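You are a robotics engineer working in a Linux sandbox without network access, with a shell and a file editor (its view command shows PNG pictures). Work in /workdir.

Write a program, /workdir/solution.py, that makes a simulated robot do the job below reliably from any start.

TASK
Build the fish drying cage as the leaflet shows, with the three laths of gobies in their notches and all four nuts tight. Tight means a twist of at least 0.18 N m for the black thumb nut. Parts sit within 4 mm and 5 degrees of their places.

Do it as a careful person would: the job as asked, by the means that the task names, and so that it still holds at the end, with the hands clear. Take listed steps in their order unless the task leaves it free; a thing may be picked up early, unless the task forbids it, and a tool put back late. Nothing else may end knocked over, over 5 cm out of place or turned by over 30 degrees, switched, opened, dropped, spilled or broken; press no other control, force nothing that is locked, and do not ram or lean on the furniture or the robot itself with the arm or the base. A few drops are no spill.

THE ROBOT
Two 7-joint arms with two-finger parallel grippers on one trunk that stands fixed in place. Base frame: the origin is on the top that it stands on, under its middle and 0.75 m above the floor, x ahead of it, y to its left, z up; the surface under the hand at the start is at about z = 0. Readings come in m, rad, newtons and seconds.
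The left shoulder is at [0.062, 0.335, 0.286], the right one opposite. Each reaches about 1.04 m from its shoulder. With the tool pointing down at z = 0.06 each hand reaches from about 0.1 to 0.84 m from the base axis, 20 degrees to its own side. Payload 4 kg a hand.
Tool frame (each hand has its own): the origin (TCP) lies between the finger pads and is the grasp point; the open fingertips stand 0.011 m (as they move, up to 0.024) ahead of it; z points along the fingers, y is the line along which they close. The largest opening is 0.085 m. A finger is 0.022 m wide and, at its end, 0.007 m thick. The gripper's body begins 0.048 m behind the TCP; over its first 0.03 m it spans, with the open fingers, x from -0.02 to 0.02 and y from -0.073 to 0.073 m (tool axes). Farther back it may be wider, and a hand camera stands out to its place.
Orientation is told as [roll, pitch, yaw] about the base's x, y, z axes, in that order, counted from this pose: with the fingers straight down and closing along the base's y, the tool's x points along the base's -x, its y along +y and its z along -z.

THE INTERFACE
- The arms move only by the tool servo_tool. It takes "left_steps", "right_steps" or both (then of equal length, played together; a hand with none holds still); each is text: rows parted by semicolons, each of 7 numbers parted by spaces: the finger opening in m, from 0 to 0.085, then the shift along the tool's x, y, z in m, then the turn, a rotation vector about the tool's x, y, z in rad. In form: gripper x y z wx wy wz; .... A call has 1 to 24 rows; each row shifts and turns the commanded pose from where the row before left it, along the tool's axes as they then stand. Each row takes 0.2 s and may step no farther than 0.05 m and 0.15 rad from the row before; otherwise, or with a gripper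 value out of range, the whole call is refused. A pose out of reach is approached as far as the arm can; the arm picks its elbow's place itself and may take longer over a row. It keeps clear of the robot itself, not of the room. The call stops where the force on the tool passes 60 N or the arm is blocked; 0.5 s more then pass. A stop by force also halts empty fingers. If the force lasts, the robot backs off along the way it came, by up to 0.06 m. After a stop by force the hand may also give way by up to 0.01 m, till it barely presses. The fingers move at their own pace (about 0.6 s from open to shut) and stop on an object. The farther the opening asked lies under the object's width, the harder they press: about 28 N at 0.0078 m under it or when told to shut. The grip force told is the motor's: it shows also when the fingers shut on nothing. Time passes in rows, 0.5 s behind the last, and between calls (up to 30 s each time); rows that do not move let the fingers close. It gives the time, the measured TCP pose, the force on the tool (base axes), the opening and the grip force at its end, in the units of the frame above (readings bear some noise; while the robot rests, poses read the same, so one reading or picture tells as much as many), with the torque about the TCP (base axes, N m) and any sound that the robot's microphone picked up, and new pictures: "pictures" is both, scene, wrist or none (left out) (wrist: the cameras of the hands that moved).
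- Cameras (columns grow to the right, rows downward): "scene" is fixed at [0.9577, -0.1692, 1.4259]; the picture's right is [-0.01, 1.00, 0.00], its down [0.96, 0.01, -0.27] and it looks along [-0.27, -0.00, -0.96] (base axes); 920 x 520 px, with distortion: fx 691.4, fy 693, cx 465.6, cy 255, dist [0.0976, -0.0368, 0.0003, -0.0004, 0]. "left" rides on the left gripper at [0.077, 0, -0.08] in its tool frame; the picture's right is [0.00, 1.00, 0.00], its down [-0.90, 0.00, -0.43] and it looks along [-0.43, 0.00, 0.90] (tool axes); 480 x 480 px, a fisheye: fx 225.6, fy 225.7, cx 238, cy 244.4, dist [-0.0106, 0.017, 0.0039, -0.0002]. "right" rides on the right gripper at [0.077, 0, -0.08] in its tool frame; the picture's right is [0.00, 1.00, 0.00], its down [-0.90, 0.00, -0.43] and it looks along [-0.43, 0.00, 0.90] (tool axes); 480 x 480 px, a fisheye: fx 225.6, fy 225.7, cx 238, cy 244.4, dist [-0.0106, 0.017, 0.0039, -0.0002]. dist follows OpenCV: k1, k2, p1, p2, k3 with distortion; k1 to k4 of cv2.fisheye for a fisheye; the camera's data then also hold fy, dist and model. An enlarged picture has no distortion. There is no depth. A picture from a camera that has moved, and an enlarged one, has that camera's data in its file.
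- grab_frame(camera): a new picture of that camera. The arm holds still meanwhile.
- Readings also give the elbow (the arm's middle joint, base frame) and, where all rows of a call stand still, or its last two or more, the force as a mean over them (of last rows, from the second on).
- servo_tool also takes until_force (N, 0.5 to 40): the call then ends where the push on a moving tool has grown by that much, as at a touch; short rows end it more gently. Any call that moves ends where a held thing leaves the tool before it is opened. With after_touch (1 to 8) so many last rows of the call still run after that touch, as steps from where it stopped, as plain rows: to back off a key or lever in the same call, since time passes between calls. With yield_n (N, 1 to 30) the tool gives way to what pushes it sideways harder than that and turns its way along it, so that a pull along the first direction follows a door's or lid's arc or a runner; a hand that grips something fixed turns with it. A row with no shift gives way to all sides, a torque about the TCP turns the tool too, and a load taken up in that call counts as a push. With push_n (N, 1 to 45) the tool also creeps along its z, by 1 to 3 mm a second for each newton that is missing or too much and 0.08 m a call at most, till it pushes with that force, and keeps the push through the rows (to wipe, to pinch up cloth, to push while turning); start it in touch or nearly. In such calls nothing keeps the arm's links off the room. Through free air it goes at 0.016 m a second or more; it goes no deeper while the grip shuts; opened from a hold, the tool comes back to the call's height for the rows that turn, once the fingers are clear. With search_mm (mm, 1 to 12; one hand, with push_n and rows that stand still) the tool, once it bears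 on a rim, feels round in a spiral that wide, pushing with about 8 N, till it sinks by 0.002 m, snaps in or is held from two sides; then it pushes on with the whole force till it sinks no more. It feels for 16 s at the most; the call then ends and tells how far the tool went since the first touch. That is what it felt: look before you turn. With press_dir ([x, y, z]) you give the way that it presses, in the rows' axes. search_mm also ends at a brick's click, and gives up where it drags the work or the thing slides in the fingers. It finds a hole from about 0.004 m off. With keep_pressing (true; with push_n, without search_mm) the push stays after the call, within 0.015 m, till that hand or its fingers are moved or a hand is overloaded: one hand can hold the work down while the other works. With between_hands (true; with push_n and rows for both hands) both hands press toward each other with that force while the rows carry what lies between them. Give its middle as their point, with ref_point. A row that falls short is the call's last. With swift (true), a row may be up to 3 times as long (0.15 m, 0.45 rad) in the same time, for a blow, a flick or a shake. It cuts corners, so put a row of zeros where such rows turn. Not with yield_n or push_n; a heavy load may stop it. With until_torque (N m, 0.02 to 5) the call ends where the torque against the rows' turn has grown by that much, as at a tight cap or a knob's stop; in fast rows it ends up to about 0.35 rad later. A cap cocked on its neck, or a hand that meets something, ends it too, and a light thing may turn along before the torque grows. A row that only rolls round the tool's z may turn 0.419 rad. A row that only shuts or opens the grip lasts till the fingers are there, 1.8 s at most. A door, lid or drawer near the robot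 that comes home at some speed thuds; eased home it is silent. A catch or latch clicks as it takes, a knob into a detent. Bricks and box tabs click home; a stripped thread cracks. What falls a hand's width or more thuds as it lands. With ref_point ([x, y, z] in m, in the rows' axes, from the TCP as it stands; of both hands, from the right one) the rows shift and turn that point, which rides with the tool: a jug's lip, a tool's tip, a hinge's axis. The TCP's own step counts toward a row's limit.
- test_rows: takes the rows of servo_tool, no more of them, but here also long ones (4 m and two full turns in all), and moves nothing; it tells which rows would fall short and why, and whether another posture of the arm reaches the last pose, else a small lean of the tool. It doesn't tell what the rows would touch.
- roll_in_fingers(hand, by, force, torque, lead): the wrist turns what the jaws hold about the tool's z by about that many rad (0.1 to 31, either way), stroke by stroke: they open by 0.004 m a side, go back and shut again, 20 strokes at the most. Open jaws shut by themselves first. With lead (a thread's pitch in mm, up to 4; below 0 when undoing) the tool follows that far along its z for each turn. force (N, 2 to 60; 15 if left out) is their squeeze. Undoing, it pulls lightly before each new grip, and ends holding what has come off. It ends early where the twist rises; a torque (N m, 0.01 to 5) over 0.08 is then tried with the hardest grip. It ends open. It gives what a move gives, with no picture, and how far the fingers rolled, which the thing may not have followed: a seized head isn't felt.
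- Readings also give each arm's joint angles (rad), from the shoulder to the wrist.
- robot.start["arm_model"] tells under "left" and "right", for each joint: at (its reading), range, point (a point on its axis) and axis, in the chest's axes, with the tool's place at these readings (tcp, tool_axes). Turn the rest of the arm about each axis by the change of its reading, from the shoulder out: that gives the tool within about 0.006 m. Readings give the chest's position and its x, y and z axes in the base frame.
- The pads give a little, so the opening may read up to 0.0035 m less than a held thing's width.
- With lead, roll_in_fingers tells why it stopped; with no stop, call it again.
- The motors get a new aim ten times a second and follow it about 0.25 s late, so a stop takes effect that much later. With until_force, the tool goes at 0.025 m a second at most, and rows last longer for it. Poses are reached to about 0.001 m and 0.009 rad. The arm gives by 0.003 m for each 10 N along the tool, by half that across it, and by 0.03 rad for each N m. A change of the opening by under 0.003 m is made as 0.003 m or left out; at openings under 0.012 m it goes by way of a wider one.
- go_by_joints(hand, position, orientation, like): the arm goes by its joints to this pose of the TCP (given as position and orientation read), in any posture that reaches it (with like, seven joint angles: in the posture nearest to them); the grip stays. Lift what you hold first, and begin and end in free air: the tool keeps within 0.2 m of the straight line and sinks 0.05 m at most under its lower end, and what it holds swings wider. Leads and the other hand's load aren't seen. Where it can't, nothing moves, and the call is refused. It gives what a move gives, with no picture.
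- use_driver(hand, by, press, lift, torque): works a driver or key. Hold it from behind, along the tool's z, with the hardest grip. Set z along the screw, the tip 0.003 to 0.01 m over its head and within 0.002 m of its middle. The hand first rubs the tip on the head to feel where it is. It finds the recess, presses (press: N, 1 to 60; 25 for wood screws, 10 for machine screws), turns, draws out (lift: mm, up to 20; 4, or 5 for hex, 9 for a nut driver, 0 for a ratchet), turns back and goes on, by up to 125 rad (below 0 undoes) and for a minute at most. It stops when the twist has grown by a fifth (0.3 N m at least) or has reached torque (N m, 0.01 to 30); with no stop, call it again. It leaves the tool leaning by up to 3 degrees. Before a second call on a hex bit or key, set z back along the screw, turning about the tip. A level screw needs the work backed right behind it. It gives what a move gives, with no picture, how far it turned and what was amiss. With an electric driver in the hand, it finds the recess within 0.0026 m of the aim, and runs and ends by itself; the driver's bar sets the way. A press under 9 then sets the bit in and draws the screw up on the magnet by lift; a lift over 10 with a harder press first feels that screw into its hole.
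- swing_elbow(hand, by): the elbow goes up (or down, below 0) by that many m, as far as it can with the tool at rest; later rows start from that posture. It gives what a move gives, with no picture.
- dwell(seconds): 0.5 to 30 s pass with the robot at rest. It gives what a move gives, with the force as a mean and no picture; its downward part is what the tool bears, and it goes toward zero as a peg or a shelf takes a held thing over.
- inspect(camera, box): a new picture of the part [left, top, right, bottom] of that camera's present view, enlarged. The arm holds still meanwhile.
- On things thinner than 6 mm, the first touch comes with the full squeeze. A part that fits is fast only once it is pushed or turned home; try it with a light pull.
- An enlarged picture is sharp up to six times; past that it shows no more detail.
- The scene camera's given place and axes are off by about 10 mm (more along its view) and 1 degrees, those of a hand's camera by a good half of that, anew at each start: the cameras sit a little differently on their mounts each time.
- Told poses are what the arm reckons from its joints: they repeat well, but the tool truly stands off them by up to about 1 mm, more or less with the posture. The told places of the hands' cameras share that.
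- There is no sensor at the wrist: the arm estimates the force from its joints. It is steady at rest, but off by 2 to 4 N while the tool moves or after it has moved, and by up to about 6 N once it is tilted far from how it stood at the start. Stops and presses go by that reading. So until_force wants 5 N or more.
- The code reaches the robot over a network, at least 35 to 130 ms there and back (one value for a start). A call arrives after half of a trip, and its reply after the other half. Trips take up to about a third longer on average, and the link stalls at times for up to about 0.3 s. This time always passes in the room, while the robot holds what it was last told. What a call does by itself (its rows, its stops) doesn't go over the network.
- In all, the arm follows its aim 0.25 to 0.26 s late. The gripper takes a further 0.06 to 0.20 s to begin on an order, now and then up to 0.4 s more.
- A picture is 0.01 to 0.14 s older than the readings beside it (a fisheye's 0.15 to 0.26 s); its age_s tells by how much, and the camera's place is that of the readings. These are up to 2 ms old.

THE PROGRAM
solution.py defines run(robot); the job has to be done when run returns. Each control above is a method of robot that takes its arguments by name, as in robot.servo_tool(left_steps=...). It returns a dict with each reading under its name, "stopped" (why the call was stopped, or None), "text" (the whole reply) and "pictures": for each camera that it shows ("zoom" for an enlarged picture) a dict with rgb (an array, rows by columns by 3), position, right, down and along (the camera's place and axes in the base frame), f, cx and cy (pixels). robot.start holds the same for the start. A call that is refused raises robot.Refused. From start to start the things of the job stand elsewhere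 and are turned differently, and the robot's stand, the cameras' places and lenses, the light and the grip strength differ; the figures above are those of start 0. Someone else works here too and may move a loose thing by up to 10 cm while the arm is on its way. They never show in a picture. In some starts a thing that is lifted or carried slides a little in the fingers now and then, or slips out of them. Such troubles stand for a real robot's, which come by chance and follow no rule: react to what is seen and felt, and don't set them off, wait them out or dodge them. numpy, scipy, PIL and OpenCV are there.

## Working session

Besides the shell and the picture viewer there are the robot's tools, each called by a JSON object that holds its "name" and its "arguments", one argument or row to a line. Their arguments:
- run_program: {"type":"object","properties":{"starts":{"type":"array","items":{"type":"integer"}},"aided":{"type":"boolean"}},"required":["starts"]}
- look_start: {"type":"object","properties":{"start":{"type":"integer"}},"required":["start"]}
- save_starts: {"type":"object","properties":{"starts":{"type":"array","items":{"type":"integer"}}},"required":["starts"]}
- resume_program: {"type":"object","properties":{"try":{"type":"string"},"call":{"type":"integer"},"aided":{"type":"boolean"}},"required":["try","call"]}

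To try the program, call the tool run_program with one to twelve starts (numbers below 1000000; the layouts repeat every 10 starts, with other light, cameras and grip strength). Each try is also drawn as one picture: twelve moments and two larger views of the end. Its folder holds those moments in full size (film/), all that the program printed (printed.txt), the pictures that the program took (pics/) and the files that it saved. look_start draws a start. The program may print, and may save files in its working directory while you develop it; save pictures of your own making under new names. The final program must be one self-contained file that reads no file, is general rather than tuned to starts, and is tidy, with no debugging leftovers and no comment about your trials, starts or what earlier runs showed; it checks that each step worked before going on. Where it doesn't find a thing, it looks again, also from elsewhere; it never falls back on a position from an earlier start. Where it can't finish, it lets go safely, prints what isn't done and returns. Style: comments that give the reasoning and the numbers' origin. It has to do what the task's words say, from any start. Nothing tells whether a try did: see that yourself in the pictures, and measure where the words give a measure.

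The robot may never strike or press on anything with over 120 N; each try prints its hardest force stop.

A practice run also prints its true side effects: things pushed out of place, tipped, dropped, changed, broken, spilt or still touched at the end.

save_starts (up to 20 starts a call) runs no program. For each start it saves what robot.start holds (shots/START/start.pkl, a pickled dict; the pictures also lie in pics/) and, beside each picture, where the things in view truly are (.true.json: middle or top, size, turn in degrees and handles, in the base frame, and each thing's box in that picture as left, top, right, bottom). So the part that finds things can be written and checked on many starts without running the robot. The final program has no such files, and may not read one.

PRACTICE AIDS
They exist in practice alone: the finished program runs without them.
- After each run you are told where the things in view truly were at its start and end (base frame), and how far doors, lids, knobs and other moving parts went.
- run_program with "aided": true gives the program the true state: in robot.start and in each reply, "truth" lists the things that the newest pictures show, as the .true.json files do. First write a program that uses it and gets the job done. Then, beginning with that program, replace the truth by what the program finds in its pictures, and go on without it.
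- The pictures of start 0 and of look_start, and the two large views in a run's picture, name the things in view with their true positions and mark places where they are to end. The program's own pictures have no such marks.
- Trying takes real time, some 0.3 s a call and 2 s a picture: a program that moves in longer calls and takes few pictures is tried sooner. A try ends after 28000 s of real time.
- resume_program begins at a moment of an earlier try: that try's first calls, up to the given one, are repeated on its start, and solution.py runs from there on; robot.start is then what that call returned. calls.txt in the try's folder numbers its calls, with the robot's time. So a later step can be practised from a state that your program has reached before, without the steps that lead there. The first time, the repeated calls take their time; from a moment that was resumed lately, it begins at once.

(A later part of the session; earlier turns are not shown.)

View /tmp/a.png

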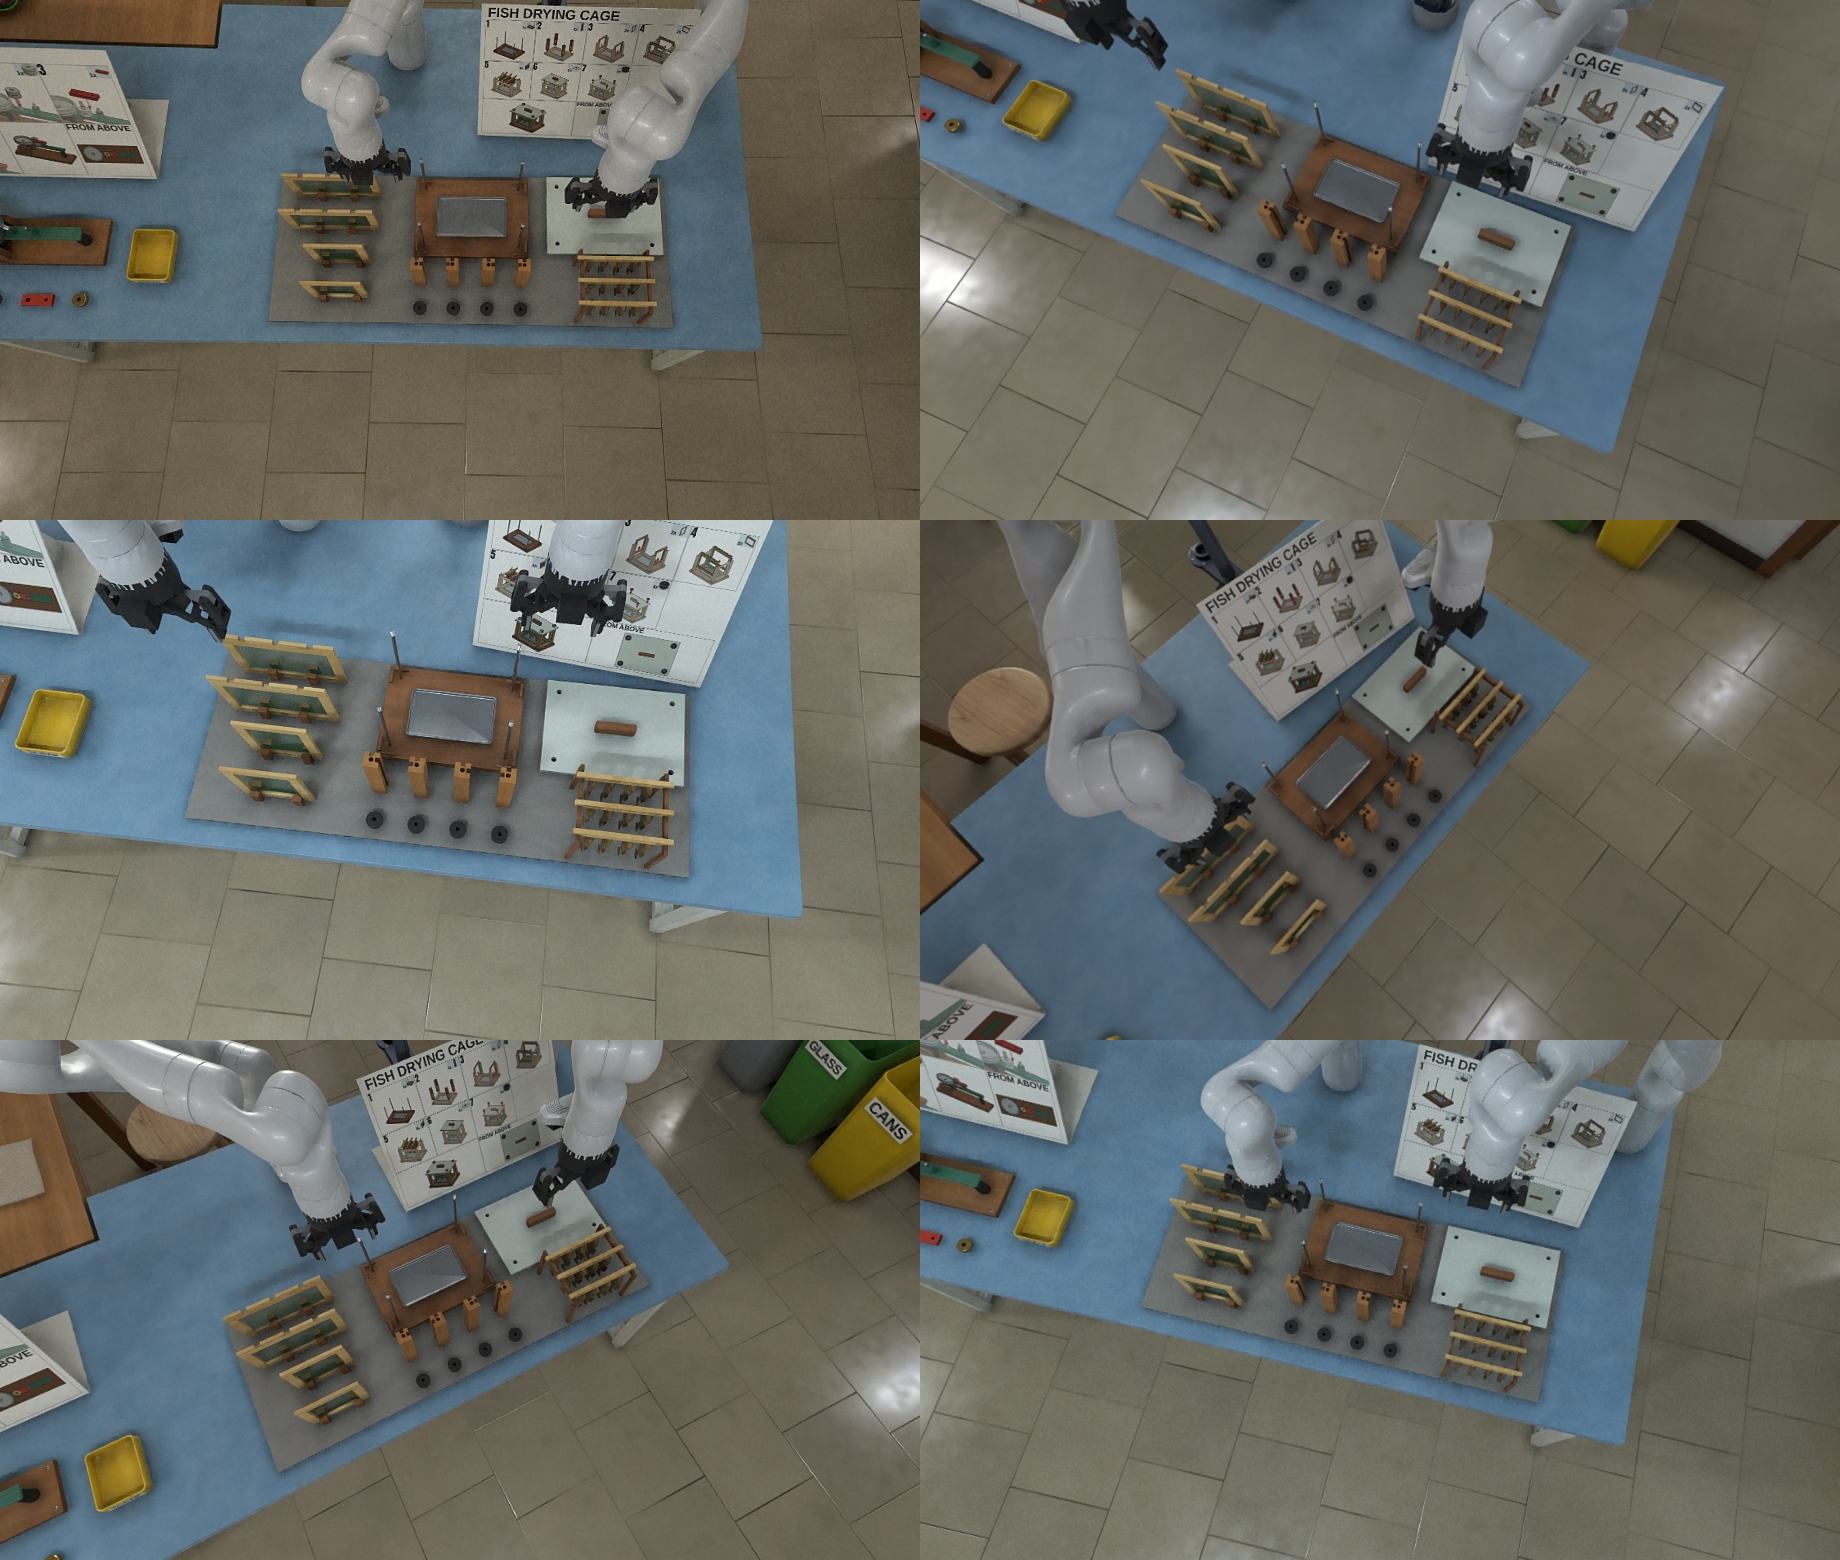

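View /tmp/b.png

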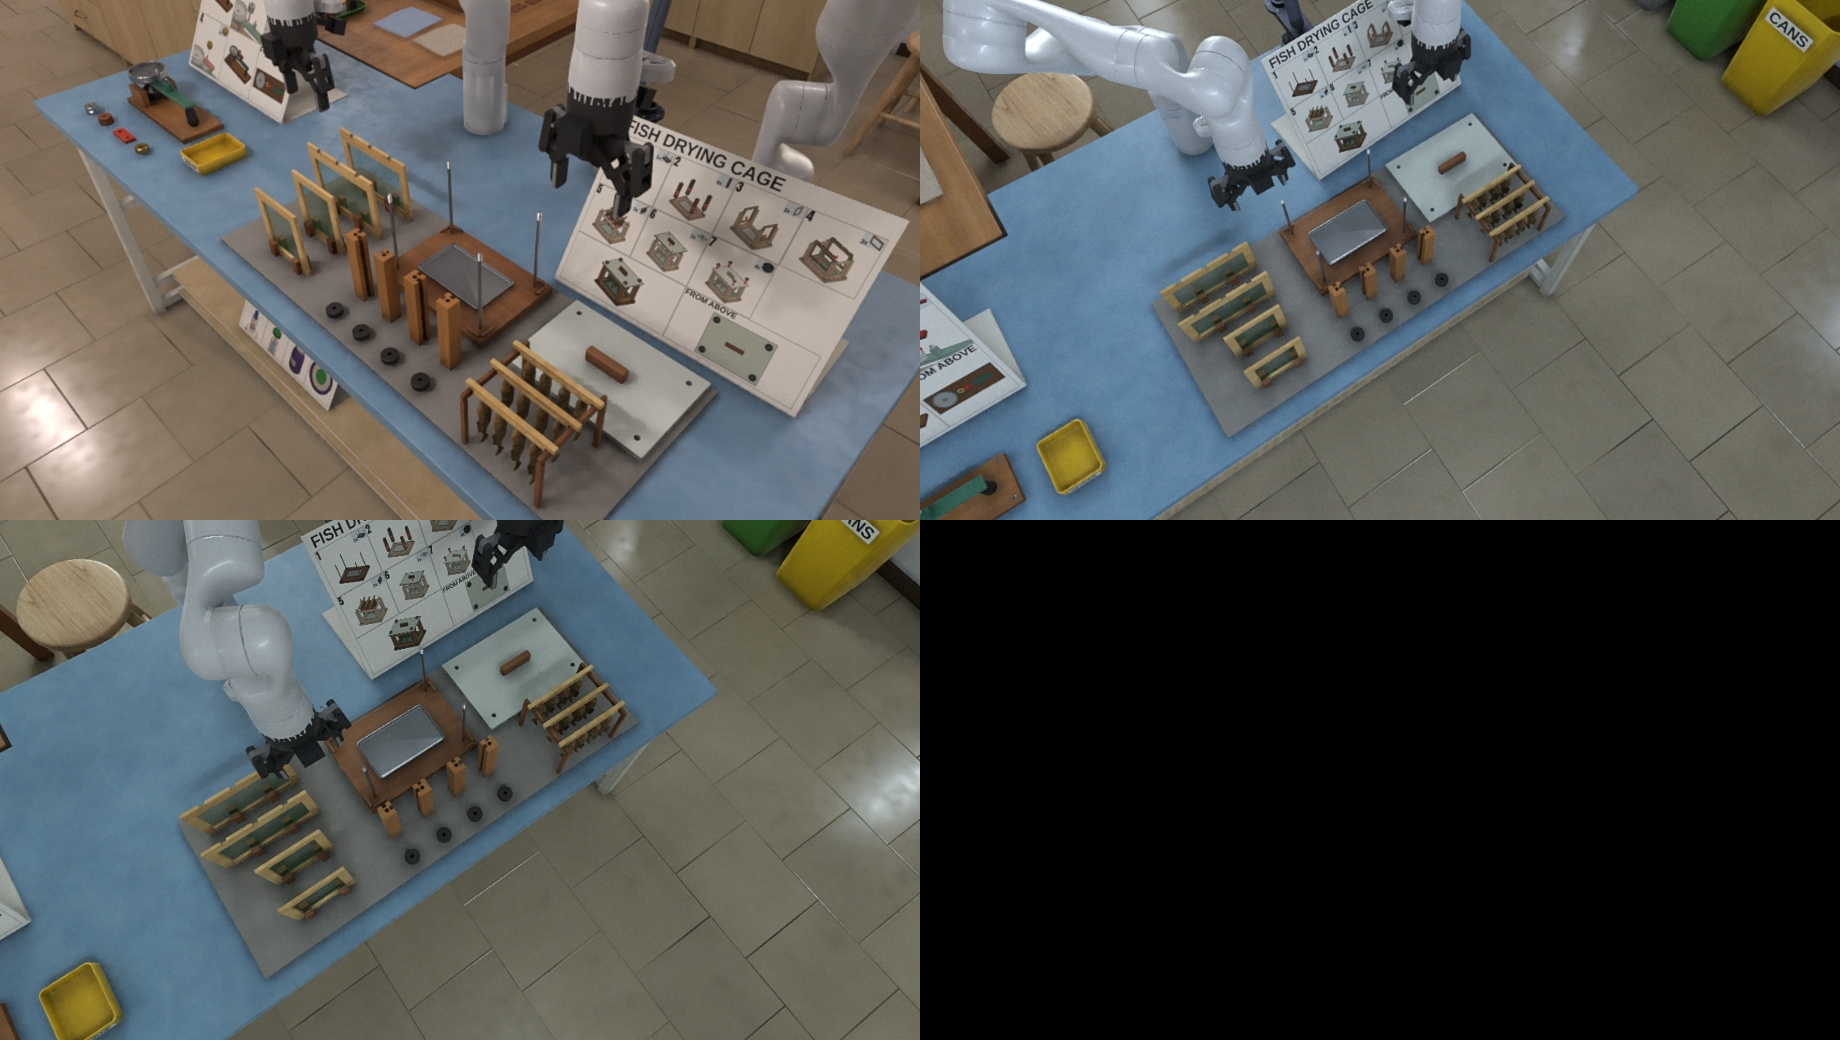

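```bash
cd /workdir; python3 -c "
import json,pickle
for i in [0,1,2,3,4,5,6,8,9]:
    s=pickle.load(open(f'shots/{i}/start.pkl','rb'))
    print('=== start',i, 'L',s['left_position'],s['left_orientation'],'R',s['right_position'],s['right_orientation'])
    print('  jl',s['left_joint angles'],'jr',s['right_joint angles'], s['chest position'], s['chest axes'])
    p=s['pictures']['scene']; print('  cam',p['position'],p['along'],p['f'],p['rgb'].shape)
    for c in ['left','right']:
        p=s['pictures'][c]; print('  ',c,p['f'],p['cx'],p['cy'],p['dist'])
    d=json.load(open(f'shots/{i}/pics/000_scene.true.json'))
    for t in d['things']:
        print('   ',t['name'],t['centre'],t['yaw'],t['tilt'],t['foot_top_z'], {k:v for k,v in t.items() if k not in ('name','centre','yaw','tilt','foot_top_z','size','box')} or '')
"
```

```text
=== start 0 L [0.5403, 0.0578, 0.3004] [0.0, 0.0, -0.002] R [0.4745, -0.357, 0.2619] [0.0, 0.0, -0.001]
  jl [0.321, 0.637, -0.405, 1.028, 0.237, 1.517, 2.475] jr [0.661, 0.419, 1.045, 1.679, -0.377, 1.265, -2.679] [0.0001, -0.0001, 0.2859] [[1.0, -0.0004, 0.0], [0.0004, 1.0, 0.0], [0.0, 0.0, 1.0]]
  cam [ 0.9577 -0.1692  1.4259] [-0.272  -0.0032 -0.9623] 691.4 (520, 920, 3)
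   left 225.6 238.0 244.4 [-0.0106  0.017   0.0039 -0.0002]
   right 225.6 238.0 244.4 [-0.0106  0.017   0.0039 -0.0002]
    grooved post [0.608, -0.28, 0.076] 90.0 0 [0.008, 0.143] 
    grooved post [0.608, -0.21, 0.076] 180.0 0 [0.008, 0.143] 
    grooved post [0.608, -0.14, 0.076] 90.0 0 [0.008, 0.143] 
    grooved post [0.608, -0.07, 0.076] 180.0 0 [0.008, 0.143] 
    long gauze panel [0.423, -0.465, 0.074] 90.0 3 [0.008, 0.141] 
    long gauze panel [0.498, -0.465, 0.074] 90.0 3 [0.008, 0.141] 
    short gauze panel [0.572, -0.445, 0.075] 90.0 1 [0.008, 0.141] 
    short gauze panel [0.647, -0.445, 0.075] 90.0 1 [0.008, 0.141] 
    lath of gobies [0.675, 0.11, 0.07] 180.0 0 [0.017, 0.123] 
    lath of gobies [0.63, 0.11, 0.07] 180.0 0 [0.017, 0.123] 
    lath of gobies [0.585, 0.11, 0.07] 180.0 0 [0.017, 0.123] 
    cage roof [0.46, 0.11, 0.025] 90.0 0 [0.008, 0.041] 
    black thumb nut [0.67, -0.28, 0.016] 90.0 0 [0.008, 0.024] 
    black thumb nut [0.67, -0.21, 0.016] 90.0 0 [0.008, 0.024] 
    black thumb nut [0.67, -0.14, 0.016] 90.0 0 [0.008, 0.024] 
    black thumb nut [0.67, -0.07, 0.016] 90.0 0 [0.008, 0.024] 
=== start 1 L [0.4881, 0.2398, 0.2922] [0.0, 0.0, 0.0] R [0.4986, -0.3356, 0.2919] [0.0, 0.002, -0.002]
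  jl [-0.387, 0.471, -0.918, 1.491, 0.377, 1.367, 2.585] jr [0.773, 0.552, 1.293, 1.538, -0.532, 1.456, -2.601] [0.0, -0.0001, 0.2857] [[1.0, 0.0, 0.0], [0.0, 1.0, 0.0], [0.0, 0.0, 1.0]]
  cam [0.8861 0.2831 1.1025] [-0.2897 -0.1237 -0.9491] 594.8 (520, 920, 3)
   left 225.6 238.0 244.4 [-0.0106  0.017   0.0039 -0.0002]
   right 225.6 238.0 244.4 [-0.0106  0.017   0.0039 -0.0002]
    grooved post [0.608, -0.08, 0.076] 90.0 0 [0.008, 0.143] 
    grooved post [0.608, -0.01, 0.076] 180.0 0 [0.008, 0.143] 
    grooved post [0.608, 0.06, 0.076] 90.0 0 [0.008, 0.143] 
    grooved post [0.608, 0.13, 0.076] 180.0 0 [0.008, 0.143] 
    long gauze panel [0.424, -0.265, 0.074] 90.0 3 [0.008, 0.141] 
    long gauze panel [0.499, -0.265, 0.074] 90.0 3 [0.008, 0.141] 
    short gauze panel [0.572, -0.245, 0.075] 90.0 1 [0.008, 0.141] 
    short gauze panel [0.647, -0.245, 0.075] 90.0 1 [0.008, 0.141] 
    lath of gobies [0.675, 0.31, 0.07] 180.0 0 [0.017, 0.123] 
    lath of gobies [0.63, 0.31, 0.07] 180.0 0 [0.017, 0.123] 
    lath of gobies [0.585, 0.31, 0.07] 180.0 0 [0.017, 0.123] 
    cage roof [0.46, 0.31, 0.025] 90.0 0 [0.008, 0.041] 
    black thumb nut [0.67, -0.08, 0.016] 90.0 0 [0.008, 0.024] 
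    black thumb nut [0.67, -0.01, 0.016] 90.0 0 [0.008, 0.024] 
    black thumb nut [0.67, 0.06, 0.016] 90.0 0 [0.008, 0.024] 
    black thumb nut [0.67, 0.13, 0.016] 90.0 0 [0.008, 0.024] 
=== start 2 L [0.4244, 0.1766, 0.2783] [0.0, 0.0, 0.0] R [0.4994, -0.3364, 0.2783] [-0.002, 0.0, 0.0]
  jl [-0.079, 0.3, -0.623, 1.662, 0.183, 1.241, 2.559] jr [0.719, 0.504, 1.152, 1.567, -0.466, 1.375, -2.663] [0.0, -0.0001, 0.2858] [[1.0, 0.0, 0.0], [0.0, 1.0, 0.0], [0.0, 0.0, 1.0]]
  cam [0.9234 0.098  1.0532] [-0.3073 -0.0391 -0.9508] 641.1 (520, 920, 3)
   left 225.6 238.0 244.4 [-0.0106  0.017   0.0039 -0.0002]
   right 225.6 238.0 244.4 [-0.0106  0.017   0.0039 -0.0002]
    grooved post [0.608, -0.08, 0.076] 90.0 0 [0.008, 0.143] 
    grooved post [0.608, -0.01, 0.076] 180.0 0 [0.008, 0.143] 
    grooved post [0.608, 0.06, 0.076] 90.0 0 [0.008, 0.143] 
    grooved post [0.608, 0.13, 0.076] 180.0 0 [0.008, 0.143] 
    long gauze panel [0.424, -0.265, 0.074] 90.0 3 [0.008, 0.141] 
    long gauze panel [0.499, -0.265, 0.074] 90.0 3 [0.008, 0.141] 
    short gauze panel [0.572, -0.245, 0.075] 90.0 1 [0.008, 0.141] 
    short gauze panel [0.647, -0.245, 0.075] 90.0 1 [0.008, 0.141] 
    lath of gobies [0.675, 0.31, 0.07] 180.0 0 [0.017, 0.123] 
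    lath of gobies [0.63, 0.31, 0.07] 180.0 0 [0.017, 0.123] 
    lath of gobies [0.585, 0.31, 0.07] 180.0 0 [0.017, 0.123] 
    cage roof [0.46, 0.31, 0.025] 90.0 0 [0.008, 0.041] 
    black thumb nut [0.67, -0.08, 0.016] 90.0 0 [0.008, 0.024] 
    black thumb nut [0.67, -0.01, 0.016] 90.0 0 [0.008, 0.024] 
    black thumb nut [0.67, 0.06, 0.016] 90.0 0 [0.008, 0.024] 
    black thumb nut [0.67, 0.13, 0.016] 90.0 0 [0.008, 0.024] 
=== start 3 L [0.5372, 0.0824, 0.2905] [0.0, 0.0, -0.002] R [0.4912, -0.4075, 0.2905] [0.0, -0.002, 0.002]
  jl [0.241, 0.611, -0.464, 1.122, 0.262, 1.463, 2.484] jr [0.532, 0.466, 1.096, 1.543, -0.419, 1.388, -2.545] [0.0001, -0.0, 0.2857] [[1.0, -0.0004, 0.0], [0.0004, 1.0, 0.0], [0.0, 0.0, 1.0]]
  cam [ 0.7749 -0.3513  1.0599] [-0.196   0.2291 -0.9535] 498.7 (520, 920, 3)
   left 225.6 238.0 244.4 [-0.0106  0.017   0.0039 -0.0002]
   right 225.6 238.0 244.4 [-0.0106  0.017   0.0039 -0.0002]
    grooved post [0.608, -0.28, 0.076] 90.0 0 [0.008, 0.143] 
    grooved post [0.608, -0.21, 0.076] 180.0 0 [0.008, 0.143] 
    grooved post [0.608, -0.14, 0.076] 90.0 0 [0.008, 0.143] 
    grooved post [0.608, -0.07, 0.076] 180.0 0 [0.008, 0.143] 
    long gauze panel [0.423, -0.465, 0.074] 90.0 3 [0.008, 0.141] 
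    long gauze panel [0.498, -0.465, 0.074] 90.0 3 [0.008, 0.141] 
    short gauze panel [0.572, -0.445, 0.075] 90.0 1 [0.008, 0.141] 
    short gauze panel [0.647, -0.445, 0.075] 90.0 1 [0.008, 0.141] 
    lath of gobies [0.675, 0.11, 0.07] 180.0 0 [0.017, 0.123] 
    lath of gobies [0.63, 0.11, 0.07] 180.0 0 [0.017, 0.123] 
    lath of gobies [0.585, 0.11, 0.07] 180.0 0 [0.017, 0.123] 
    cage roof [0.46, 0.11, 0.025] 90.0 0 [0.008, 0.041] 
    black thumb nut [0.67, -0.28, 0.016] 90.0 0 [0.008, 0.024] 
    black thumb nut [0.67, -0.21, 0.016] 90.0 0 [0.008, 0.024] 
    black thumb nut [0.67, -0.14, 0.016] 90.0 0 [0.008, 0.024] 
    black thumb nut [0.67, -0.07, 0.016] 90.0 0 [0.008, 0.024] 
=== start 4 L [0.5357, 0.0914, 0.2588] [0.0, 0.0, 0.0] R [0.4527, -0.3009, 0.2614] [0.0, -0.001, -0.002]
  jl [0.199, 0.62, -0.494, 1.222, 0.284, 1.368, 2.47] jr [-0.794, 0.735, -1.538, 1.693, 0.742, 1.457, 2.306] [0.0002, -0.0, 0.2857] [[1.0, -0.0004, 0.0], [0.0004, 1.0, 0.0], [0.0, 0.0, 1.0]]
  cam [ 0.923  -0.306   1.0733] [-0.337   0.1667 -0.9266] 534.6 (520, 920, 3)
   left 225.6 238.0 244.4 [-0.0106  0.017   0.0039 -0.0002]
   right 225.6 238.0 244.4 [-0.0106  0.017   0.0039 -0.0002]
    grooved post [0.608, -0.28, 0.076] 90.0 0 [0.008, 0.143] 
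    grooved post [0.608, -0.21, 0.076] 180.0 0 [0.008, 0.143] 
    grooved post [0.608, -0.14, 0.076] 90.0 0 [0.008, 0.143] 
    grooved post [0.608, -0.07, 0.076] 180.0 0 [0.008, 0.143] 
    long gauze panel [0.423, -0.465, 0.074] 90.0 3 [0.008, 0.141] 
    long gauze panel [0.498, -0.465, 0.074] 90.0 3 [0.008, 0.141] 
    short gauze panel [0.572, -0.445, 0.075] 90.0 1 [0.008, 0.141] 
    short gauze panel [0.647, -0.445, 0.075] 90.0 1 [0.008, 0.141] 
    lath of gobies [0.675, 0.11, 0.07] 180.0 0 [0.017, 0.123] 
    lath of gobies [0.63, 0.11, 0.07] 180.0 0 [0.017, 0.123] 
    lath of gobies [0.585, 0.11, 0.07] 180.0 0 [0.017, 0.123] 
    cage roof [0.46, 0.11, 0.025] 90.0 0 [0.008, 0.041] 
    black thumb nut [0.67, -0.28, 0.016] 90.0 0 [0.008, 0.024] 
    black thumb nut [0.67, -0.21, 0.016] 90.0 0 [0.008, 0.024] 
    black thumb nut [0.67, -0.14, 0.016] 90.0 0 [0.008, 0.024] 
    black thumb nut [0.67, -0.07, 0.016] 90.0 0 [0.008, 0.024] 
=== start 5 L [0.4597, 0.0191, 0.3631] [0.0, 0.0, 0.002] R [0.4992, -0.3356, 0.2446] [0.0, 0.0, 0.0]
  jl [0.609, 0.478, -0.091, 1.054, 0.042, 1.611, 2.452] jr [0.747, 0.579, 1.222, 1.641, -0.56, 1.321, -2.574] [0.0001, -0.0, 0.2859] [[1.0, 0.0, 0.0], [0.0, 1.0, 0.0], [0.0, 0.0, 1.0]]
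  cam [ 0.9543 -0.0217  1.4163] [-0.2591 -0.0609 -0.9639] 691.4 (520, 920, 3)
   left 225.6 238.0 244.4 [-0.0106  0.017   0.0039 -0.0002]
   right 225.6 238.0 244.4 [-0.0106  0.017   0.0039 -0.0002]
    grooved post [0.608, -0.28, 0.076] 90.0 0 [0.008, 0.143] 
    grooved post [0.608, -0.21, 0.076] 180.0 0 [0.008, 0.143] 
    grooved post [0.608, -0.14, 0.076] 90.0 0 [0.008, 0.143] 
    grooved post [0.608, -0.07, 0.076] 180.0 0 [0.008, 0.143] 
    long gauze panel [0.424, -0.465, 0.074] 90.0 3 [0.008, 0.141] 
    long gauze panel [0.499, -0.465, 0.074] 90.0 3 [0.008, 0.141] 
    short gauze panel [0.572, -0.445, 0.075] 90.0 1 [0.008, 0.141] 
    short gauze panel [0.647, -0.445, 0.075] 90.0 1 [0.008, 0.141] 
    lath of gobies [0.675, 0.11, 0.07] 180.0 0 [0.017, 0.123] 
    lath of gobies [0.63, 0.11, 0.07] 180.0 0 [0.017, 0.123] 
    lath of gobies [0.585, 0.11, 0.07] 180.0 0 [0.017, 0.123] 
    cage roof [0.46, 0.11, 0.025] 90.0 0 [0.008, 0.041] 
    black thumb nut [0.67, -0.28, 0.016] 90.0 0 [0.008, 0.024] 
    black thumb nut [0.67, -0.21, 0.016] 90.0 0 [0.008, 0.024] 
    black thumb nut [0.67, -0.14, 0.016] 90.0 0 [0.008, 0.024] 
    black thumb nut [0.67, -0.07, 0.016] 90.0 0 [0.008, 0.024] 
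=== start 6 L [0.4795, 0.2559, 0.3261] [0.0, -0.002, 0.0] R [0.4989, -0.3351, 0.2443] [0.0, -0.002, 0.002]
  jl [-0.506, 0.464, -1.066, 1.442, 0.405, 1.47, 2.587] jr [-0.545, 0.483, -0.799, 1.595, 0.365, 1.216, 2.819] [-0.0, -0.0, 0.2857] [[1.0, 0.0, 0.0], [0.0, 1.0, 0.0], [0.0, 0.0, 1.0]]
  cam [1.0795 0.6422 0.8207] [-0.5257 -0.5256 -0.6689] 691.4 (520, 920, 3)
   left 225.6 238.0 244.4 [-0.0106  0.017   0.0039 -0.0002]
   right 225.6 238.0 244.4 [-0.0106  0.017   0.0039 -0.0002]
    grooved post [0.608, -0.08, 0.076] 90.0 0 [0.008, 0.143] 
    grooved post [0.608, -0.01, 0.076] 180.0 0 [0.008, 0.143] 
    grooved post [0.608, 0.06, 0.076] 90.0 0 [0.008, 0.143] 
    grooved post [0.608, 0.13, 0.076] 180.0 0 [0.008, 0.143] 
    long gauze panel [0.424, -0.265, 0.074] 90.0 3 [0.008, 0.141] 
    long gauze panel [0.499, -0.265, 0.074] 90.0 3 [0.008, 0.141] 
    short gauze panel [0.572, -0.245, 0.075] 90.0 1 [0.008, 0.141] 
    short gauze panel [0.647, -0.245, 0.075] 90.0 1 [0.008, 0.141] 
    lath of gobies [0.675, 0.31, 0.07] 180.0 0 [0.017, 0.123] 
    lath of gobies [0.63, 0.31, 0.07] 180.0 0 [0.017, 0.123] 
    lath of gobies [0.585, 0.31, 0.07] 180.0 0 [0.017, 0.123] 
    cage roof [0.46, 0.31, 0.025] 90.0 0 [0.008, 0.041] 
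    black thumb nut [0.67, -0.08, 0.016] 90.0 0 [0.008, 0.024] 
    black thumb nut [0.67, -0.01, 0.016] 90.0 0 [0.008, 0.024] 
    black thumb nut [0.67, 0.06, 0.016] 90.0 0 [0.008, 0.024] 
    black thumb nut [0.67, 0.13, 0.016] 90.0 0 [0.008, 0.024] 
=== start 8 L [0.4597, 0.0289, 0.3636] [-0.002, -0.004, 0.0] R [0.4395, -0.3195, 0.3103] [0.0, 0.0, 0.0]
  jl [0.649, 0.456, 0.01, 1.086, -0.003, 1.599, 2.501] jr [-0.89, 0.658, -1.599, 1.62, 0.658, 1.55, 2.409] [-0.0002, -0.0, 0.2859] [[1.0, -0.0004, 0.0], [0.0004, 1.0, 0.0], [0.0, 0.0, 1.0]]
  cam [ 1.0378 -0.4498  1.3771] [-0.3268  0.2242 -0.9181] 691.4 (520, 920, 3)
   left 225.6 238.0 244.4 [-0.0106  0.017   0.0039 -0.0002]
   right 225.6 238.0 244.4 [-0.0106  0.017   0.0039 -0.0002]
    grooved post [0.608, -0.28, 0.076] 90.0 0 [0.008, 0.143] 
    grooved post [0.608, -0.21, 0.076] 180.0 0 [0.008, 0.143] 
    grooved post [0.608, -0.14, 0.076] 90.0 0 [0.008, 0.143] 
    grooved post [0.608, -0.07, 0.076] 180.0 0 [0.008, 0.143] 
    long gauze panel [0.423, -0.465, 0.074] 90.0 3 [0.008, 0.141] 
    long gauze panel [0.498, -0.465, 0.074] 90.0 3 [0.008, 0.141] 
    short gauze panel [0.572, -0.445, 0.075] 90.0 1 [0.008, 0.141] 
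    short gauze panel [0.647, -0.445, 0.075] 90.0 1 [0.008, 0.141] 
    lath of gobies [0.675, 0.11, 0.07] 180.0 0 [0.017, 0.123] 
    lath of gobies [0.63, 0.11, 0.07] 180.0 0 [0.017, 0.123] 
    lath of gobies [0.585, 0.11, 0.07] 180.0 0 [0.017, 0.123] 
    cage roof [0.46, 0.11, 0.025] 90.0 0 [0.008, 0.041] 
    black thumb nut [0.67, -0.28, 0.016] 90.0 0 [0.008, 0.024] 
    black thumb nut [0.67, -0.21, 0.016] 90.0 0 [0.008, 0.024] 
    black thumb nut [0.67, -0.14, 0.016] 90.0 0 [0.008, 0.024] 
    black thumb nut [0.67, -0.07, 0.016] 90.0 0 [0.008, 0.024] 
=== start 9 L [0.4532, 0.0759, 0.3385] [0.002, 0.0, 0.0] R [0.4986, -0.3347, 0.244] [0.0, 0.0, 0.002]
  jl [0.377, 0.398, -0.307, 1.276, 0.119, 1.485, 2.47] jr [0.674, 0.508, 1.052, 1.641, -0.459, 1.264, -2.674] [0.0, -0.0, 0.2858] [[1.0, 0.0, 0.0], [0.0, 1.0, 0.0], [0.0, 0.0, 1.0]]
  cam [ 0.8912 -0.3448  1.0754] [-0.2823  0.1959 -0.9391] 593.7 (520, 920, 3)
   left 225.6 238.0 244.4 [-0.0106  0.017   0.0039 -0.0002]
   right 225.6 238.0 244.4 [-0.0106  0.017   0.0039 -0.0002]
    grooved post [0.608, -0.28, 0.076] 90.0 0 [0.008, 0.143] 
    grooved post [0.608, -0.21, 0.076] 180.0 0 [0.008, 0.143] 
    grooved post [0.608, -0.14, 0.076] 90.0 0 [0.008, 0.143] 
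    grooved post [0.608, -0.07, 0.076] 180.0 0 [0.008, 0.143] 
    long gauze panel [0.424, -0.465, 0.074] 90.0 3 [0.008, 0.141] 
    long gauze panel [0.499, -0.465, 0.074] 90.0 3 [0.008, 0.141] 
    short gauze panel [0.572, -0.445, 0.075] 90.0 1 [0.008, 0.141] 
    short gauze panel [0.647, -0.445, 0.075] 90.0 1 [0.008, 0.141] 
    lath of gobies [0.675, 0.11, 0.07] 180.0 0 [0.017, 0.123] 
    lath of gobies [0.63, 0.11, 0.07] 180.0 0 [0.017, 0.123] 
    lath of gobies [0.585, 0.11, 0.07] 180.0 0 [0.017, 0.123] 
    cage roof [0.46, 0.11, 0.025] 90.0 0 [0.008, 0.041] 
    black thumb nut [0.67, -0.28, 0.016] 90.0 0 [0.008, 0.024] 
    black thumb nut [0.67, -0.21, 0.016] 90.0 0 [0.008, 0.024] 
    black thumb nut [0.67, -0.14, 0.016] 90.0 0 [0.008, 0.024] 
    black thumb nut [0.67, -0.07, 0.016] 90.0 0 [0.008, 0.024] 
```

{"name": "look_start", "arguments": {
  "start": 6
}}

```text
t: 0.0
left_position: [0.4795, 0.2559, 0.3261]
left_orientation: [0.0, -0.002, 0.0]
left_force: [0.0, 0.0, 0.0]
left_moment: [0.0, 0.0, 0.0]
left_opening: 0.0853
left_gripper_force: 0.0
left_joint angles: [-0.506, 0.464, -1.066, 1.442, 0.405, 1.47, 2.587]
left_elbow: [0.2159, 0.4259, 0.665]
right_position: [0.4989, -0.3351, 0.2443]
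right_orientation: [0.0, -0.002, 0.002]
right_force: [0.0, 0.0, 0.0]
right_moment: [0.0, 0.0, 0.0]
right_opening: 0.0853
right_gripper_force: 0.1
right_joint angles: [-0.545, 0.483, -0.799, 1.595, 0.365, 1.216, 2.819]
right_elbow: [0.2202, -0.4359, 0.66]
chest position: [-0.0, -0.0, 0.2857]
chest axes: [[1.0, 0.0, 0.0], [0.0, 1.0, 0.0], [0.0, 0.0, 1.0]]
pictures: runs/002_start6/pics/000_scene.png, runs/002_start6/pics/000_right.png, runs/002_start6/pics/000_left.png
```

```bash
cd /workdir; cat > solution.py <<'EOF'
import numpy as np
def run(robot):
    r = robot.inspect(camera="scene", box=[550, 110, 740, 290])
    print(r["text"]); print({k:(v if k!='rgb' else v.shape) for k,v in r["pictures"]["zoom"].items()})
    robot.inspect(camera="scene", box=[640, 150, 780, 260])
    robot.inspect(camera="scene", box=[770, 190, 910, 300])
    robot.inspect(camera="scene", box=[570, 190, 710, 310])
    robot.inspect(camera="scene", box=[670, 240, 810, 390])
    robot.inspect(camera="scene", box=[380, 150, 560, 350])
    robot.inspect(camera="scene", box=[310, 210, 480, 400])
    robot.inspect(camera="scene", box=[240, 120, 420, 290])
    robot.inspect(camera="scene", box=[450, 330, 630, 510])
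    robot.inspect(camera="scene", box=[510, 295, 720, 465])
EOF
```

```text
(no output)
```

{"name": "run_program", "arguments": {
  "starts": [6],
  "aided": true
}}

```text
start 6: the program ran to its end; ended at 2 s after 10 calls; force stops 0; side effects: none; picture: runs/003_start6/film.png
truly, at the start (base frame, m): grooved post middle [0.608, -0.08, 0.076], turned 90.0 degrees; grooved post middle [0.608, -0.01, 0.076], turned 180.0 degrees; grooved post middle [0.608, 0.06, 0.076], turned 90.0 degrees; grooved post middle [0.608, 0.13, 0.076], turned 180.0 degrees; long gauze panel middle [0.424, -0.265, 0.074], turned 90.0 degrees; long gauze panel middle [0.499, -0.265, 0.074], turned 90.0 degrees; short gauze panel middle [0.572, -0.245, 0.075], turned 90.0 degrees; short gauze panel middle [0.647, -0.245, 0.075], turned 90.0 degrees; lath of gobies middle [0.675, 0.31, 0.07], turned 180.0 degrees; lath of gobies middle [0.63, 0.31, 0.07], turned 180.0 degrees; lath of gobies middle [0.585, 0.31, 0.07], turned 180.0 degrees; cage roof middle [0.46, 0.31, 0.025], turned 90.0 degrees; black thumb nut middle [0.67, -0.08, 0.016], turned 90.0 degrees; black thumb nut middle [0.67, -0.01, 0.016], turned 90.0 degrees; black thumb nut middle [0.67, 0.06, 0.016], turned 90.0 degrees; black thumb nut middle [0.67, 0.13, 0.016], turned 90.0 degrees
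truly, at the end (base frame, m): grooved post middle [0.608, -0.08, 0.076], turned 90.0 degrees; grooved post middle [0.608, -0.01, 0.076], turned 180.0 degrees; grooved post middle [0.608, 0.06, 0.076], turned 90.0 degrees; grooved post middle [0.608, 0.13, 0.076], turned 180.0 degrees; long gauze panel middle [0.424, -0.265, 0.074], turned 90.0 degrees; long gauze panel middle [0.499, -0.265, 0.074], turned 90.0 degrees; short gauze panel middle [0.572, -0.245, 0.075], turned 90.0 degrees; short gauze panel middle [0.647, -0.245, 0.075], turned 90.0 degrees; lath of gobies middle [0.675, 0.31, 0.07], turned 180.0 degrees; lath of gobies middle [0.63, 0.31, 0.07], turned 180.0 degrees; lath of gobies middle [0.585, 0.31, 0.07], turned 180.0 degrees; cage roof middle [0.46, 0.31, 0.025], turned 90.0 degrees; black thumb nut middle [0.67, -0.08, 0.016], turned 90.0 degrees; black thumb nut middle [0.67, -0.01, 0.016], turned 90.0 degrees; black thumb nut middle [0.67, 0.06, 0.016], turned 90.0 degrees; black thumb nut middle [0.67, 0.13, 0.016], turned 90.0 degrees
2.89 times; it has an f, cx and cy of its own
{'position': array([1.0795, 0.6422, 0.8207]), 'right': array([-0.707 ,  0.7072,  0.    ]), 'down': array([ 0.473 ,  0.4729, -0.7434]), 'along': array([-0.5257, -0.5256, -0.6689]), 'f': 2000.7, 'cx': -53.0, 'cy': 416.5, 'age_s': 0.026, 'rgb': (518, 920, 3)}
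```

{"name": "save_starts", "arguments": {
  "starts": [17,27,107,1007,11,12,13,14,15,16,555551,987654,123453]
}}

```text
start 17: the simulator could not run this start; take another
shots/27: start.pkl, pics/000_scene.true.json, pics/000_right.true.json, pics/000_left.true.json
shots/107: start.pkl, pics/000_scene.true.json, pics/000_right.true.json, pics/000_left.true.json
start 1007: the simulator could not run this start; take another
shots/11: start.pkl, pics/000_scene.true.json, pics/000_right.true.json, pics/000_left.true.json
shots/12: start.pkl, pics/000_scene.true.json, pics/000_right.true.json, pics/000_left.true.json
shots/13: start.pkl, pics/000_scene.true.json, pics/000_right.true.json, pics/000_left.true.json
shots/14: start.pkl, pics/000_scene.true.json, pics/000_right.true.json, pics/000_left.true.json
shots/15: start.pkl, pics/000_scene.true.json, pics/000_right.true.json, pics/000_left.true.json
shots/16: start.pkl, pics/000_scene.true.json, pics/000_right.true.json, pics/000_left.true.json
shots/555551: start.pkl, pics/000_scene.true.json, pics/000_right.true.json, pics/000_left.true.json
shots/987654: start.pkl, pics/000_scene.true.json, pics/000_right.true.json, pics/000_left.true.json
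shots/123453: start.pkl, pics/000_scene.true.json, pics/000_right.true.json, pics/000_left.true.json
```

```bash
cd /workdir; ls -R runs/003_start6; cat runs/003_start6/calls.txt;  python3 -c "
import json,pickle
for i in [27,107,11,12,13,14,15,16,555551,987654,123453]:
    s=pickle.load(open(f'shots/{i}/start.pkl','rb'))
    print('=== start',i, 'L',s['left_position'],'R',s['right_position'])
    print('  jl',s['left_joint angles'],'jr',s['right_joint angles'])
    p=s['pictures']['scene']; print('  cam',p['position'],p['along'],p['f'],p['rgb'].shape)
    d=json.load(open(f'shots/{i}/pics/000_scene.true.json'))
    print('   ',[(t['centre'][:2],t['yaw']) for t in d['things'][:12]])
"
```

```text
runs/003_start6:
calls.txt
film
film.png
pics
printed.txt
solution.py

runs/003_start6/film:
00_0s.png
01_0s.png
02_0s.png
03_0s.png
04_0s.png
05_0s.png
06_2s.png
07_2s.png
08_2s.png
09_2s.png
10_2s.png
11_2s.png

runs/003_start6/pics:
000_left.json
000_left.png
000_right.json
000_right.png
000_scene.json
000_scene.png
001_zoom.json
001_zoom.png
002_zoom.json
002_zoom.png
003_zoom.json
003_zoom.png
004_zoom.json
004_zoom.png
005_zoom.json
005_zoom.png
006_zoom.json
006_zoom.png
007_zoom.json
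007_zoom.png
008_zoom.json
008_zoom.png
009_zoom.json
009_zoom.png
010_zoom.json
010_zoom.png
1 0.1 s inspect
2 0.3 s inspect
3 0.5 s inspect
4 0.6 s inspect
5 0.8 s inspect
6 1.0 s inspect
7 1.1 s inspect
8 1.3 s inspect
9 1.4 s inspect
10 1.6 s inspect
=== start 27 L [0.429, 0.167, 0.3043] R [0.4993, -0.3357, 0.2443]
  jl [-0.201, 0.344, -0.848, 1.574, 0.264, 1.339, 2.464] jr [2.297, -0.908, 1.52, 1.642, 0.906, 1.566, 2.327]
  cam [0.9587 0.1657 1.4537] [-0.241  -0.03   -0.9701] 691.4 (520, 920, 3)
    [([0.608, -0.08], 90.0), ([0.608, -0.01], 180.0), ([0.608, 0.06], 90.0), ([0.608, 0.13], 180.0), ([0.424, -0.265], 90.0), ([0.499, -0.265], 90.0), ([0.572, -0.245], 90.0), ([0.647, -0.245], 90.0), ([0.675, 0.31], 180.0), ([0.63, 0.31], 180.0), ([0.585, 0.31], 180.0), ([0.46, 0.31], 90.0)]
=== start 107 L [0.4967, 0.2951, 0.2885] R [0.4993, -0.3356, 0.2888]
  jl [-0.679, 0.763, -1.484, 1.492, 0.759, 1.567, 2.367] jr [-0.726, 0.604, -1.22, 1.491, 0.569, 1.44, 2.632]
  cam [0.8872 0.0053 1.1133] [-0.2739  0.0014 -0.9618] 628.7 (520, 920, 3)
    [([0.608, -0.08], 90.0), ([0.608, -0.01], 180.0), ([0.608, 0.06], 90.0), ([0.608, 0.13], 180.0), ([0.424, -0.265], 90.0), ([0.499, -0.265], 90.0), ([0.572, -0.245], 90.0), ([0.647, -0.245], 90.0), ([0.675, 0.31], 180.0), ([0.63, 0.31], 180.0), ([0.585, 0.31], 180.0), ([0.46, 0.31], 90.0)]
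=== start 11 L [0.4285, 0.1664, 0.3395] R [0.4991, -0.3355, 0.2444]
  jl [-0.063, 0.281, -0.642, 1.484, 0.169, 1.433, 2.557] jr [0.707, 0.536, 1.124, 1.641, -0.499, 1.286, -2.634]
  cam [ 0.8925 -0.1748  1.0965] [-0.3027  0.2702 -0.914 ] 548.8 (520, 920, 3)
    [([0.608, -0.08], 90.0), ([0.608, -0.01], 180.0), ([0.608, 0.06], 90.0), ([0.608, 0.13], 180.0), ([0.424, -0.265], 90.0), ([0.499, -0.265], 90.0), ([0.572, -0.245], 90.0), ([0.647, -0.245], 90.0), ([0.675, 0.31], 180.0), ([0.63, 0.31], 180.0), ([0.585, 0.31], 180.0), ([0.46, 0.31], 90.0)]
=== start 12 L [0.479, 0.2578, 0.2673] R [0.4992, -0.3355, 0.2675]
  jl [-0.421, 0.447, -0.869, 1.59, 0.353, 1.269, 2.634] jr [-0.756, 0.696, -1.333, 1.538, 0.681, 1.443, 2.529]
  cam [ 0.9089 -0.1726  1.0347] [-0.2847  0.2011 -0.9373] 629.5 (520, 920, 3)
    [([0.608, -0.08], 90.0), ([0.608, -0.01], 180.0), ([0.608, 0.06], 90.0), ([0.608, 0.13], 180.0), ([0.424, -0.265], 90.0), ([0.499, -0.265], 90.0), ([0.572, -0.245], 90.0), ([0.647, -0.245], 90.0), ([0.675, 0.31], 180.0), ([0.63, 0.31], 180.0), ([0.585, 0.31], 180.0), ([0.46, 0.31], 90.0)]
=== start 13 L [0.5417, 0.0374, 0.3066] R [0.3807, -0.2575, 0.3568]
  jl [0.393, 0.66, -0.34, 0.955, 0.206, 1.557, 2.475] jr [2.119, -0.503, 1.316, 1.688, 0.487, 1.587, 2.314]
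  cam [0.7881 0.0054 1.0613] [-0.196  -0.1105 -0.9744] 514.5 (520, 920, 3)
    [([0.608, -0.28], 90.0), ([0.608, -0.21], 180.0), ([0.608, -0.14], 90.0), ([0.608, -0.07], 180.0), ([0.424, -0.465], 90.0), ([0.499, -0.465], 90.0), ([0.572, -0.445], 90.0), ([0.647, -0.445], 90.0), ([0.675, 0.11], 180.0), ([0.63, 0.11], 180.0), ([0.585, 0.11], 180.0), ([0.46, 0.11], 90.0)]
=== start 14 L [0.4565, 0.054, 0.3646] R [0.4875, -0.3699, 0.2549]
  jl [0.169, 0.52, -0.817, 1.134, 0.374, 1.625, 2.251] jr [0.586, 0.452, 1.004, 1.648, -0.394, 1.262, -2.649]
  cam [ 0.8539 -0.4201  1.0694] [-0.2593  0.2876 -0.922 ] 614.4 (520, 920, 3)
    [([0.608, -0.28], 90.0), ([0.608, -0.21], 180.0), ([0.608, -0.14], 90.0), ([0.608, -0.07], 180.0), ([0.423, -0.465], 90.0), ([0.498, -0.465], 90.0), ([0.572, -0.445], 90.0), ([0.647, -0.445], 90.0), ([0.675, 0.11], 180.0), ([0.63, 0.11], 180.0), ([0.585, 0.11], 180.0), ([0.46, 0.11], 90.0)]
=== start 15 L [0.5363, 0.0851, 0.3075] R [0.4986, -0.3351, 0.2439]
  jl [0.187, 0.621, -0.585, 1.082, 0.328, 1.524, 2.445] jr [-0.677, 0.59, -1.075, 1.59, 0.534, 1.286, 2.66]
  cam [ 0.795  -0.2593  1.0984] [-0.2144  0.1138 -0.9701] 489.2 (520, 920, 3)
    [([0.608, -0.28], 90.0), ([0.608, -0.21], 180.0), ([0.608, -0.14], 90.0), ([0.608, -0.07], 180.0), ([0.424, -0.465], 90.0), ([0.499, -0.465], 90.0), ([0.572, -0.445], 90.0), ([0.647, -0.445], 90.0), ([0.675, 0.11], 180.0), ([0.63, 0.11], 180.0), ([0.585, 0.11], 180.0), ([0.46, 0.11], 90.0)]
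=== start 16 L [0.4705, 0.272, 0.3305] R [0.4991, -0.3353, 0.245]
  jl [-0.51, 0.391, -0.953, 1.468, 0.319, 1.447, 2.695] jr [-0.597, 0.515, -0.897, 1.592, 0.421, 1.237, 2.765]
  cam [ 0.9226 -0.71    0.7006] [-0.3584  0.7532 -0.5516] 691.4 (520, 920, 3)
    [([0.608, -0.08], 90.0), ([0.608, -0.01], 180.0), ([0.608, 0.06], 90.0), ([0.608, 0.13], 180.0), ([0.424, -0.265], 90.0), ([0.499, -0.265], 90.0), ([0.572, -0.245], 90.0), ([0.647, -0.245], 90.0), ([0.675, 0.31], 180.0), ([0.63, 0.31], 180.0), ([0.585, 0.31], 180.0), ([0.46, 0.31], 90.0)]
=== start 555551 L [0.4282, 0.1675, 0.2666] R [0.4992, -0.3352, 0.2667]
  jl [-0.141, 0.358, -0.756, 1.663, 0.258, 1.223, 2.47] jr [0.7, 0.499, 1.105, 1.593, -0.454, 1.332, -2.677]
  cam [ 0.856  -0.0821  1.1254] [-0.2694  0.1459 -0.9519] 532.5 (520, 920, 3)
    [([0.608, -0.08], 90.0), ([0.608, -0.01], 180.0), ([0.608, 0.06], 90.0), ([0.608, 0.13], 180.0), ([0.424, -0.265], 90.0), ([0.499, -0.265], 90.0), ([0.572, -0.245], 90.0), ([0.647, -0.245], 90.0), ([0.675, 0.31], 180.0), ([0.63, 0.31], 180.0), ([0.585, 0.31], 180.0), ([0.46, 0.31], 90.0)]
=== start 987654 L [0.4566, 0.0549, 0.3634] R [0.4788, -0.4717, 0.3057]
  jl [0.538, 0.415, -0.112, 1.154, 0.045, 1.574, 2.503] jr [0.332, 0.438, 1.009, 1.489, -0.37, 1.419, -2.452]
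  cam [ 1.0136 -0.8454  0.7065] [-0.4527  0.6949 -0.5587] 691.4 (520, 920, 3)
    [([0.608, -0.28], 90.0), ([0.608, -0.21], 180.0), ([0.608, -0.14], 90.0), ([0.608, -0.07], 180.0), ([0.423, -0.465], 90.0), ([0.498, -0.465], 90.0), ([0.572, -0.445], 90.0), ([0.647, -0.445], 90.0), ([0.675, 0.11], 180.0), ([0.63, 0.11], 180.0), ([0.585, 0.11], 180.0), ([0.46, 0.11], 90.0)]
=== start 123453 L [0.455, 0.0669, 0.3638] R [0.4881, -0.4555, 0.3207]
  jl [0.23, 0.454, -0.613, 1.171, 0.255, 1.588, 2.353] jr [0.407, 0.469, 1.107, 1.436, -0.417, 1.491, -2.452]
  cam [ 0.8762 -0.0196  1.0427] [-0.2631 -0.1107 -0.9584] 578.4 (520, 920, 3)
    [([0.608, -0.28], 90.0), ([0.608, -0.21], 180.0), ([0.608, -0.14], 90.0), ([0.608, -0.07], 180.0), ([0.423, -0.465], 90.0), ([0.498, -0.465], 90.0), ([0.572, -0.445], 90.0), ([0.647, -0.445], 90.0), ([0.675, 0.11], 180.0), ([0.63, 0.11], 180.0), ([0.585, 0.11], 180.0), ([0.46, 0.11], 90.0)]
```

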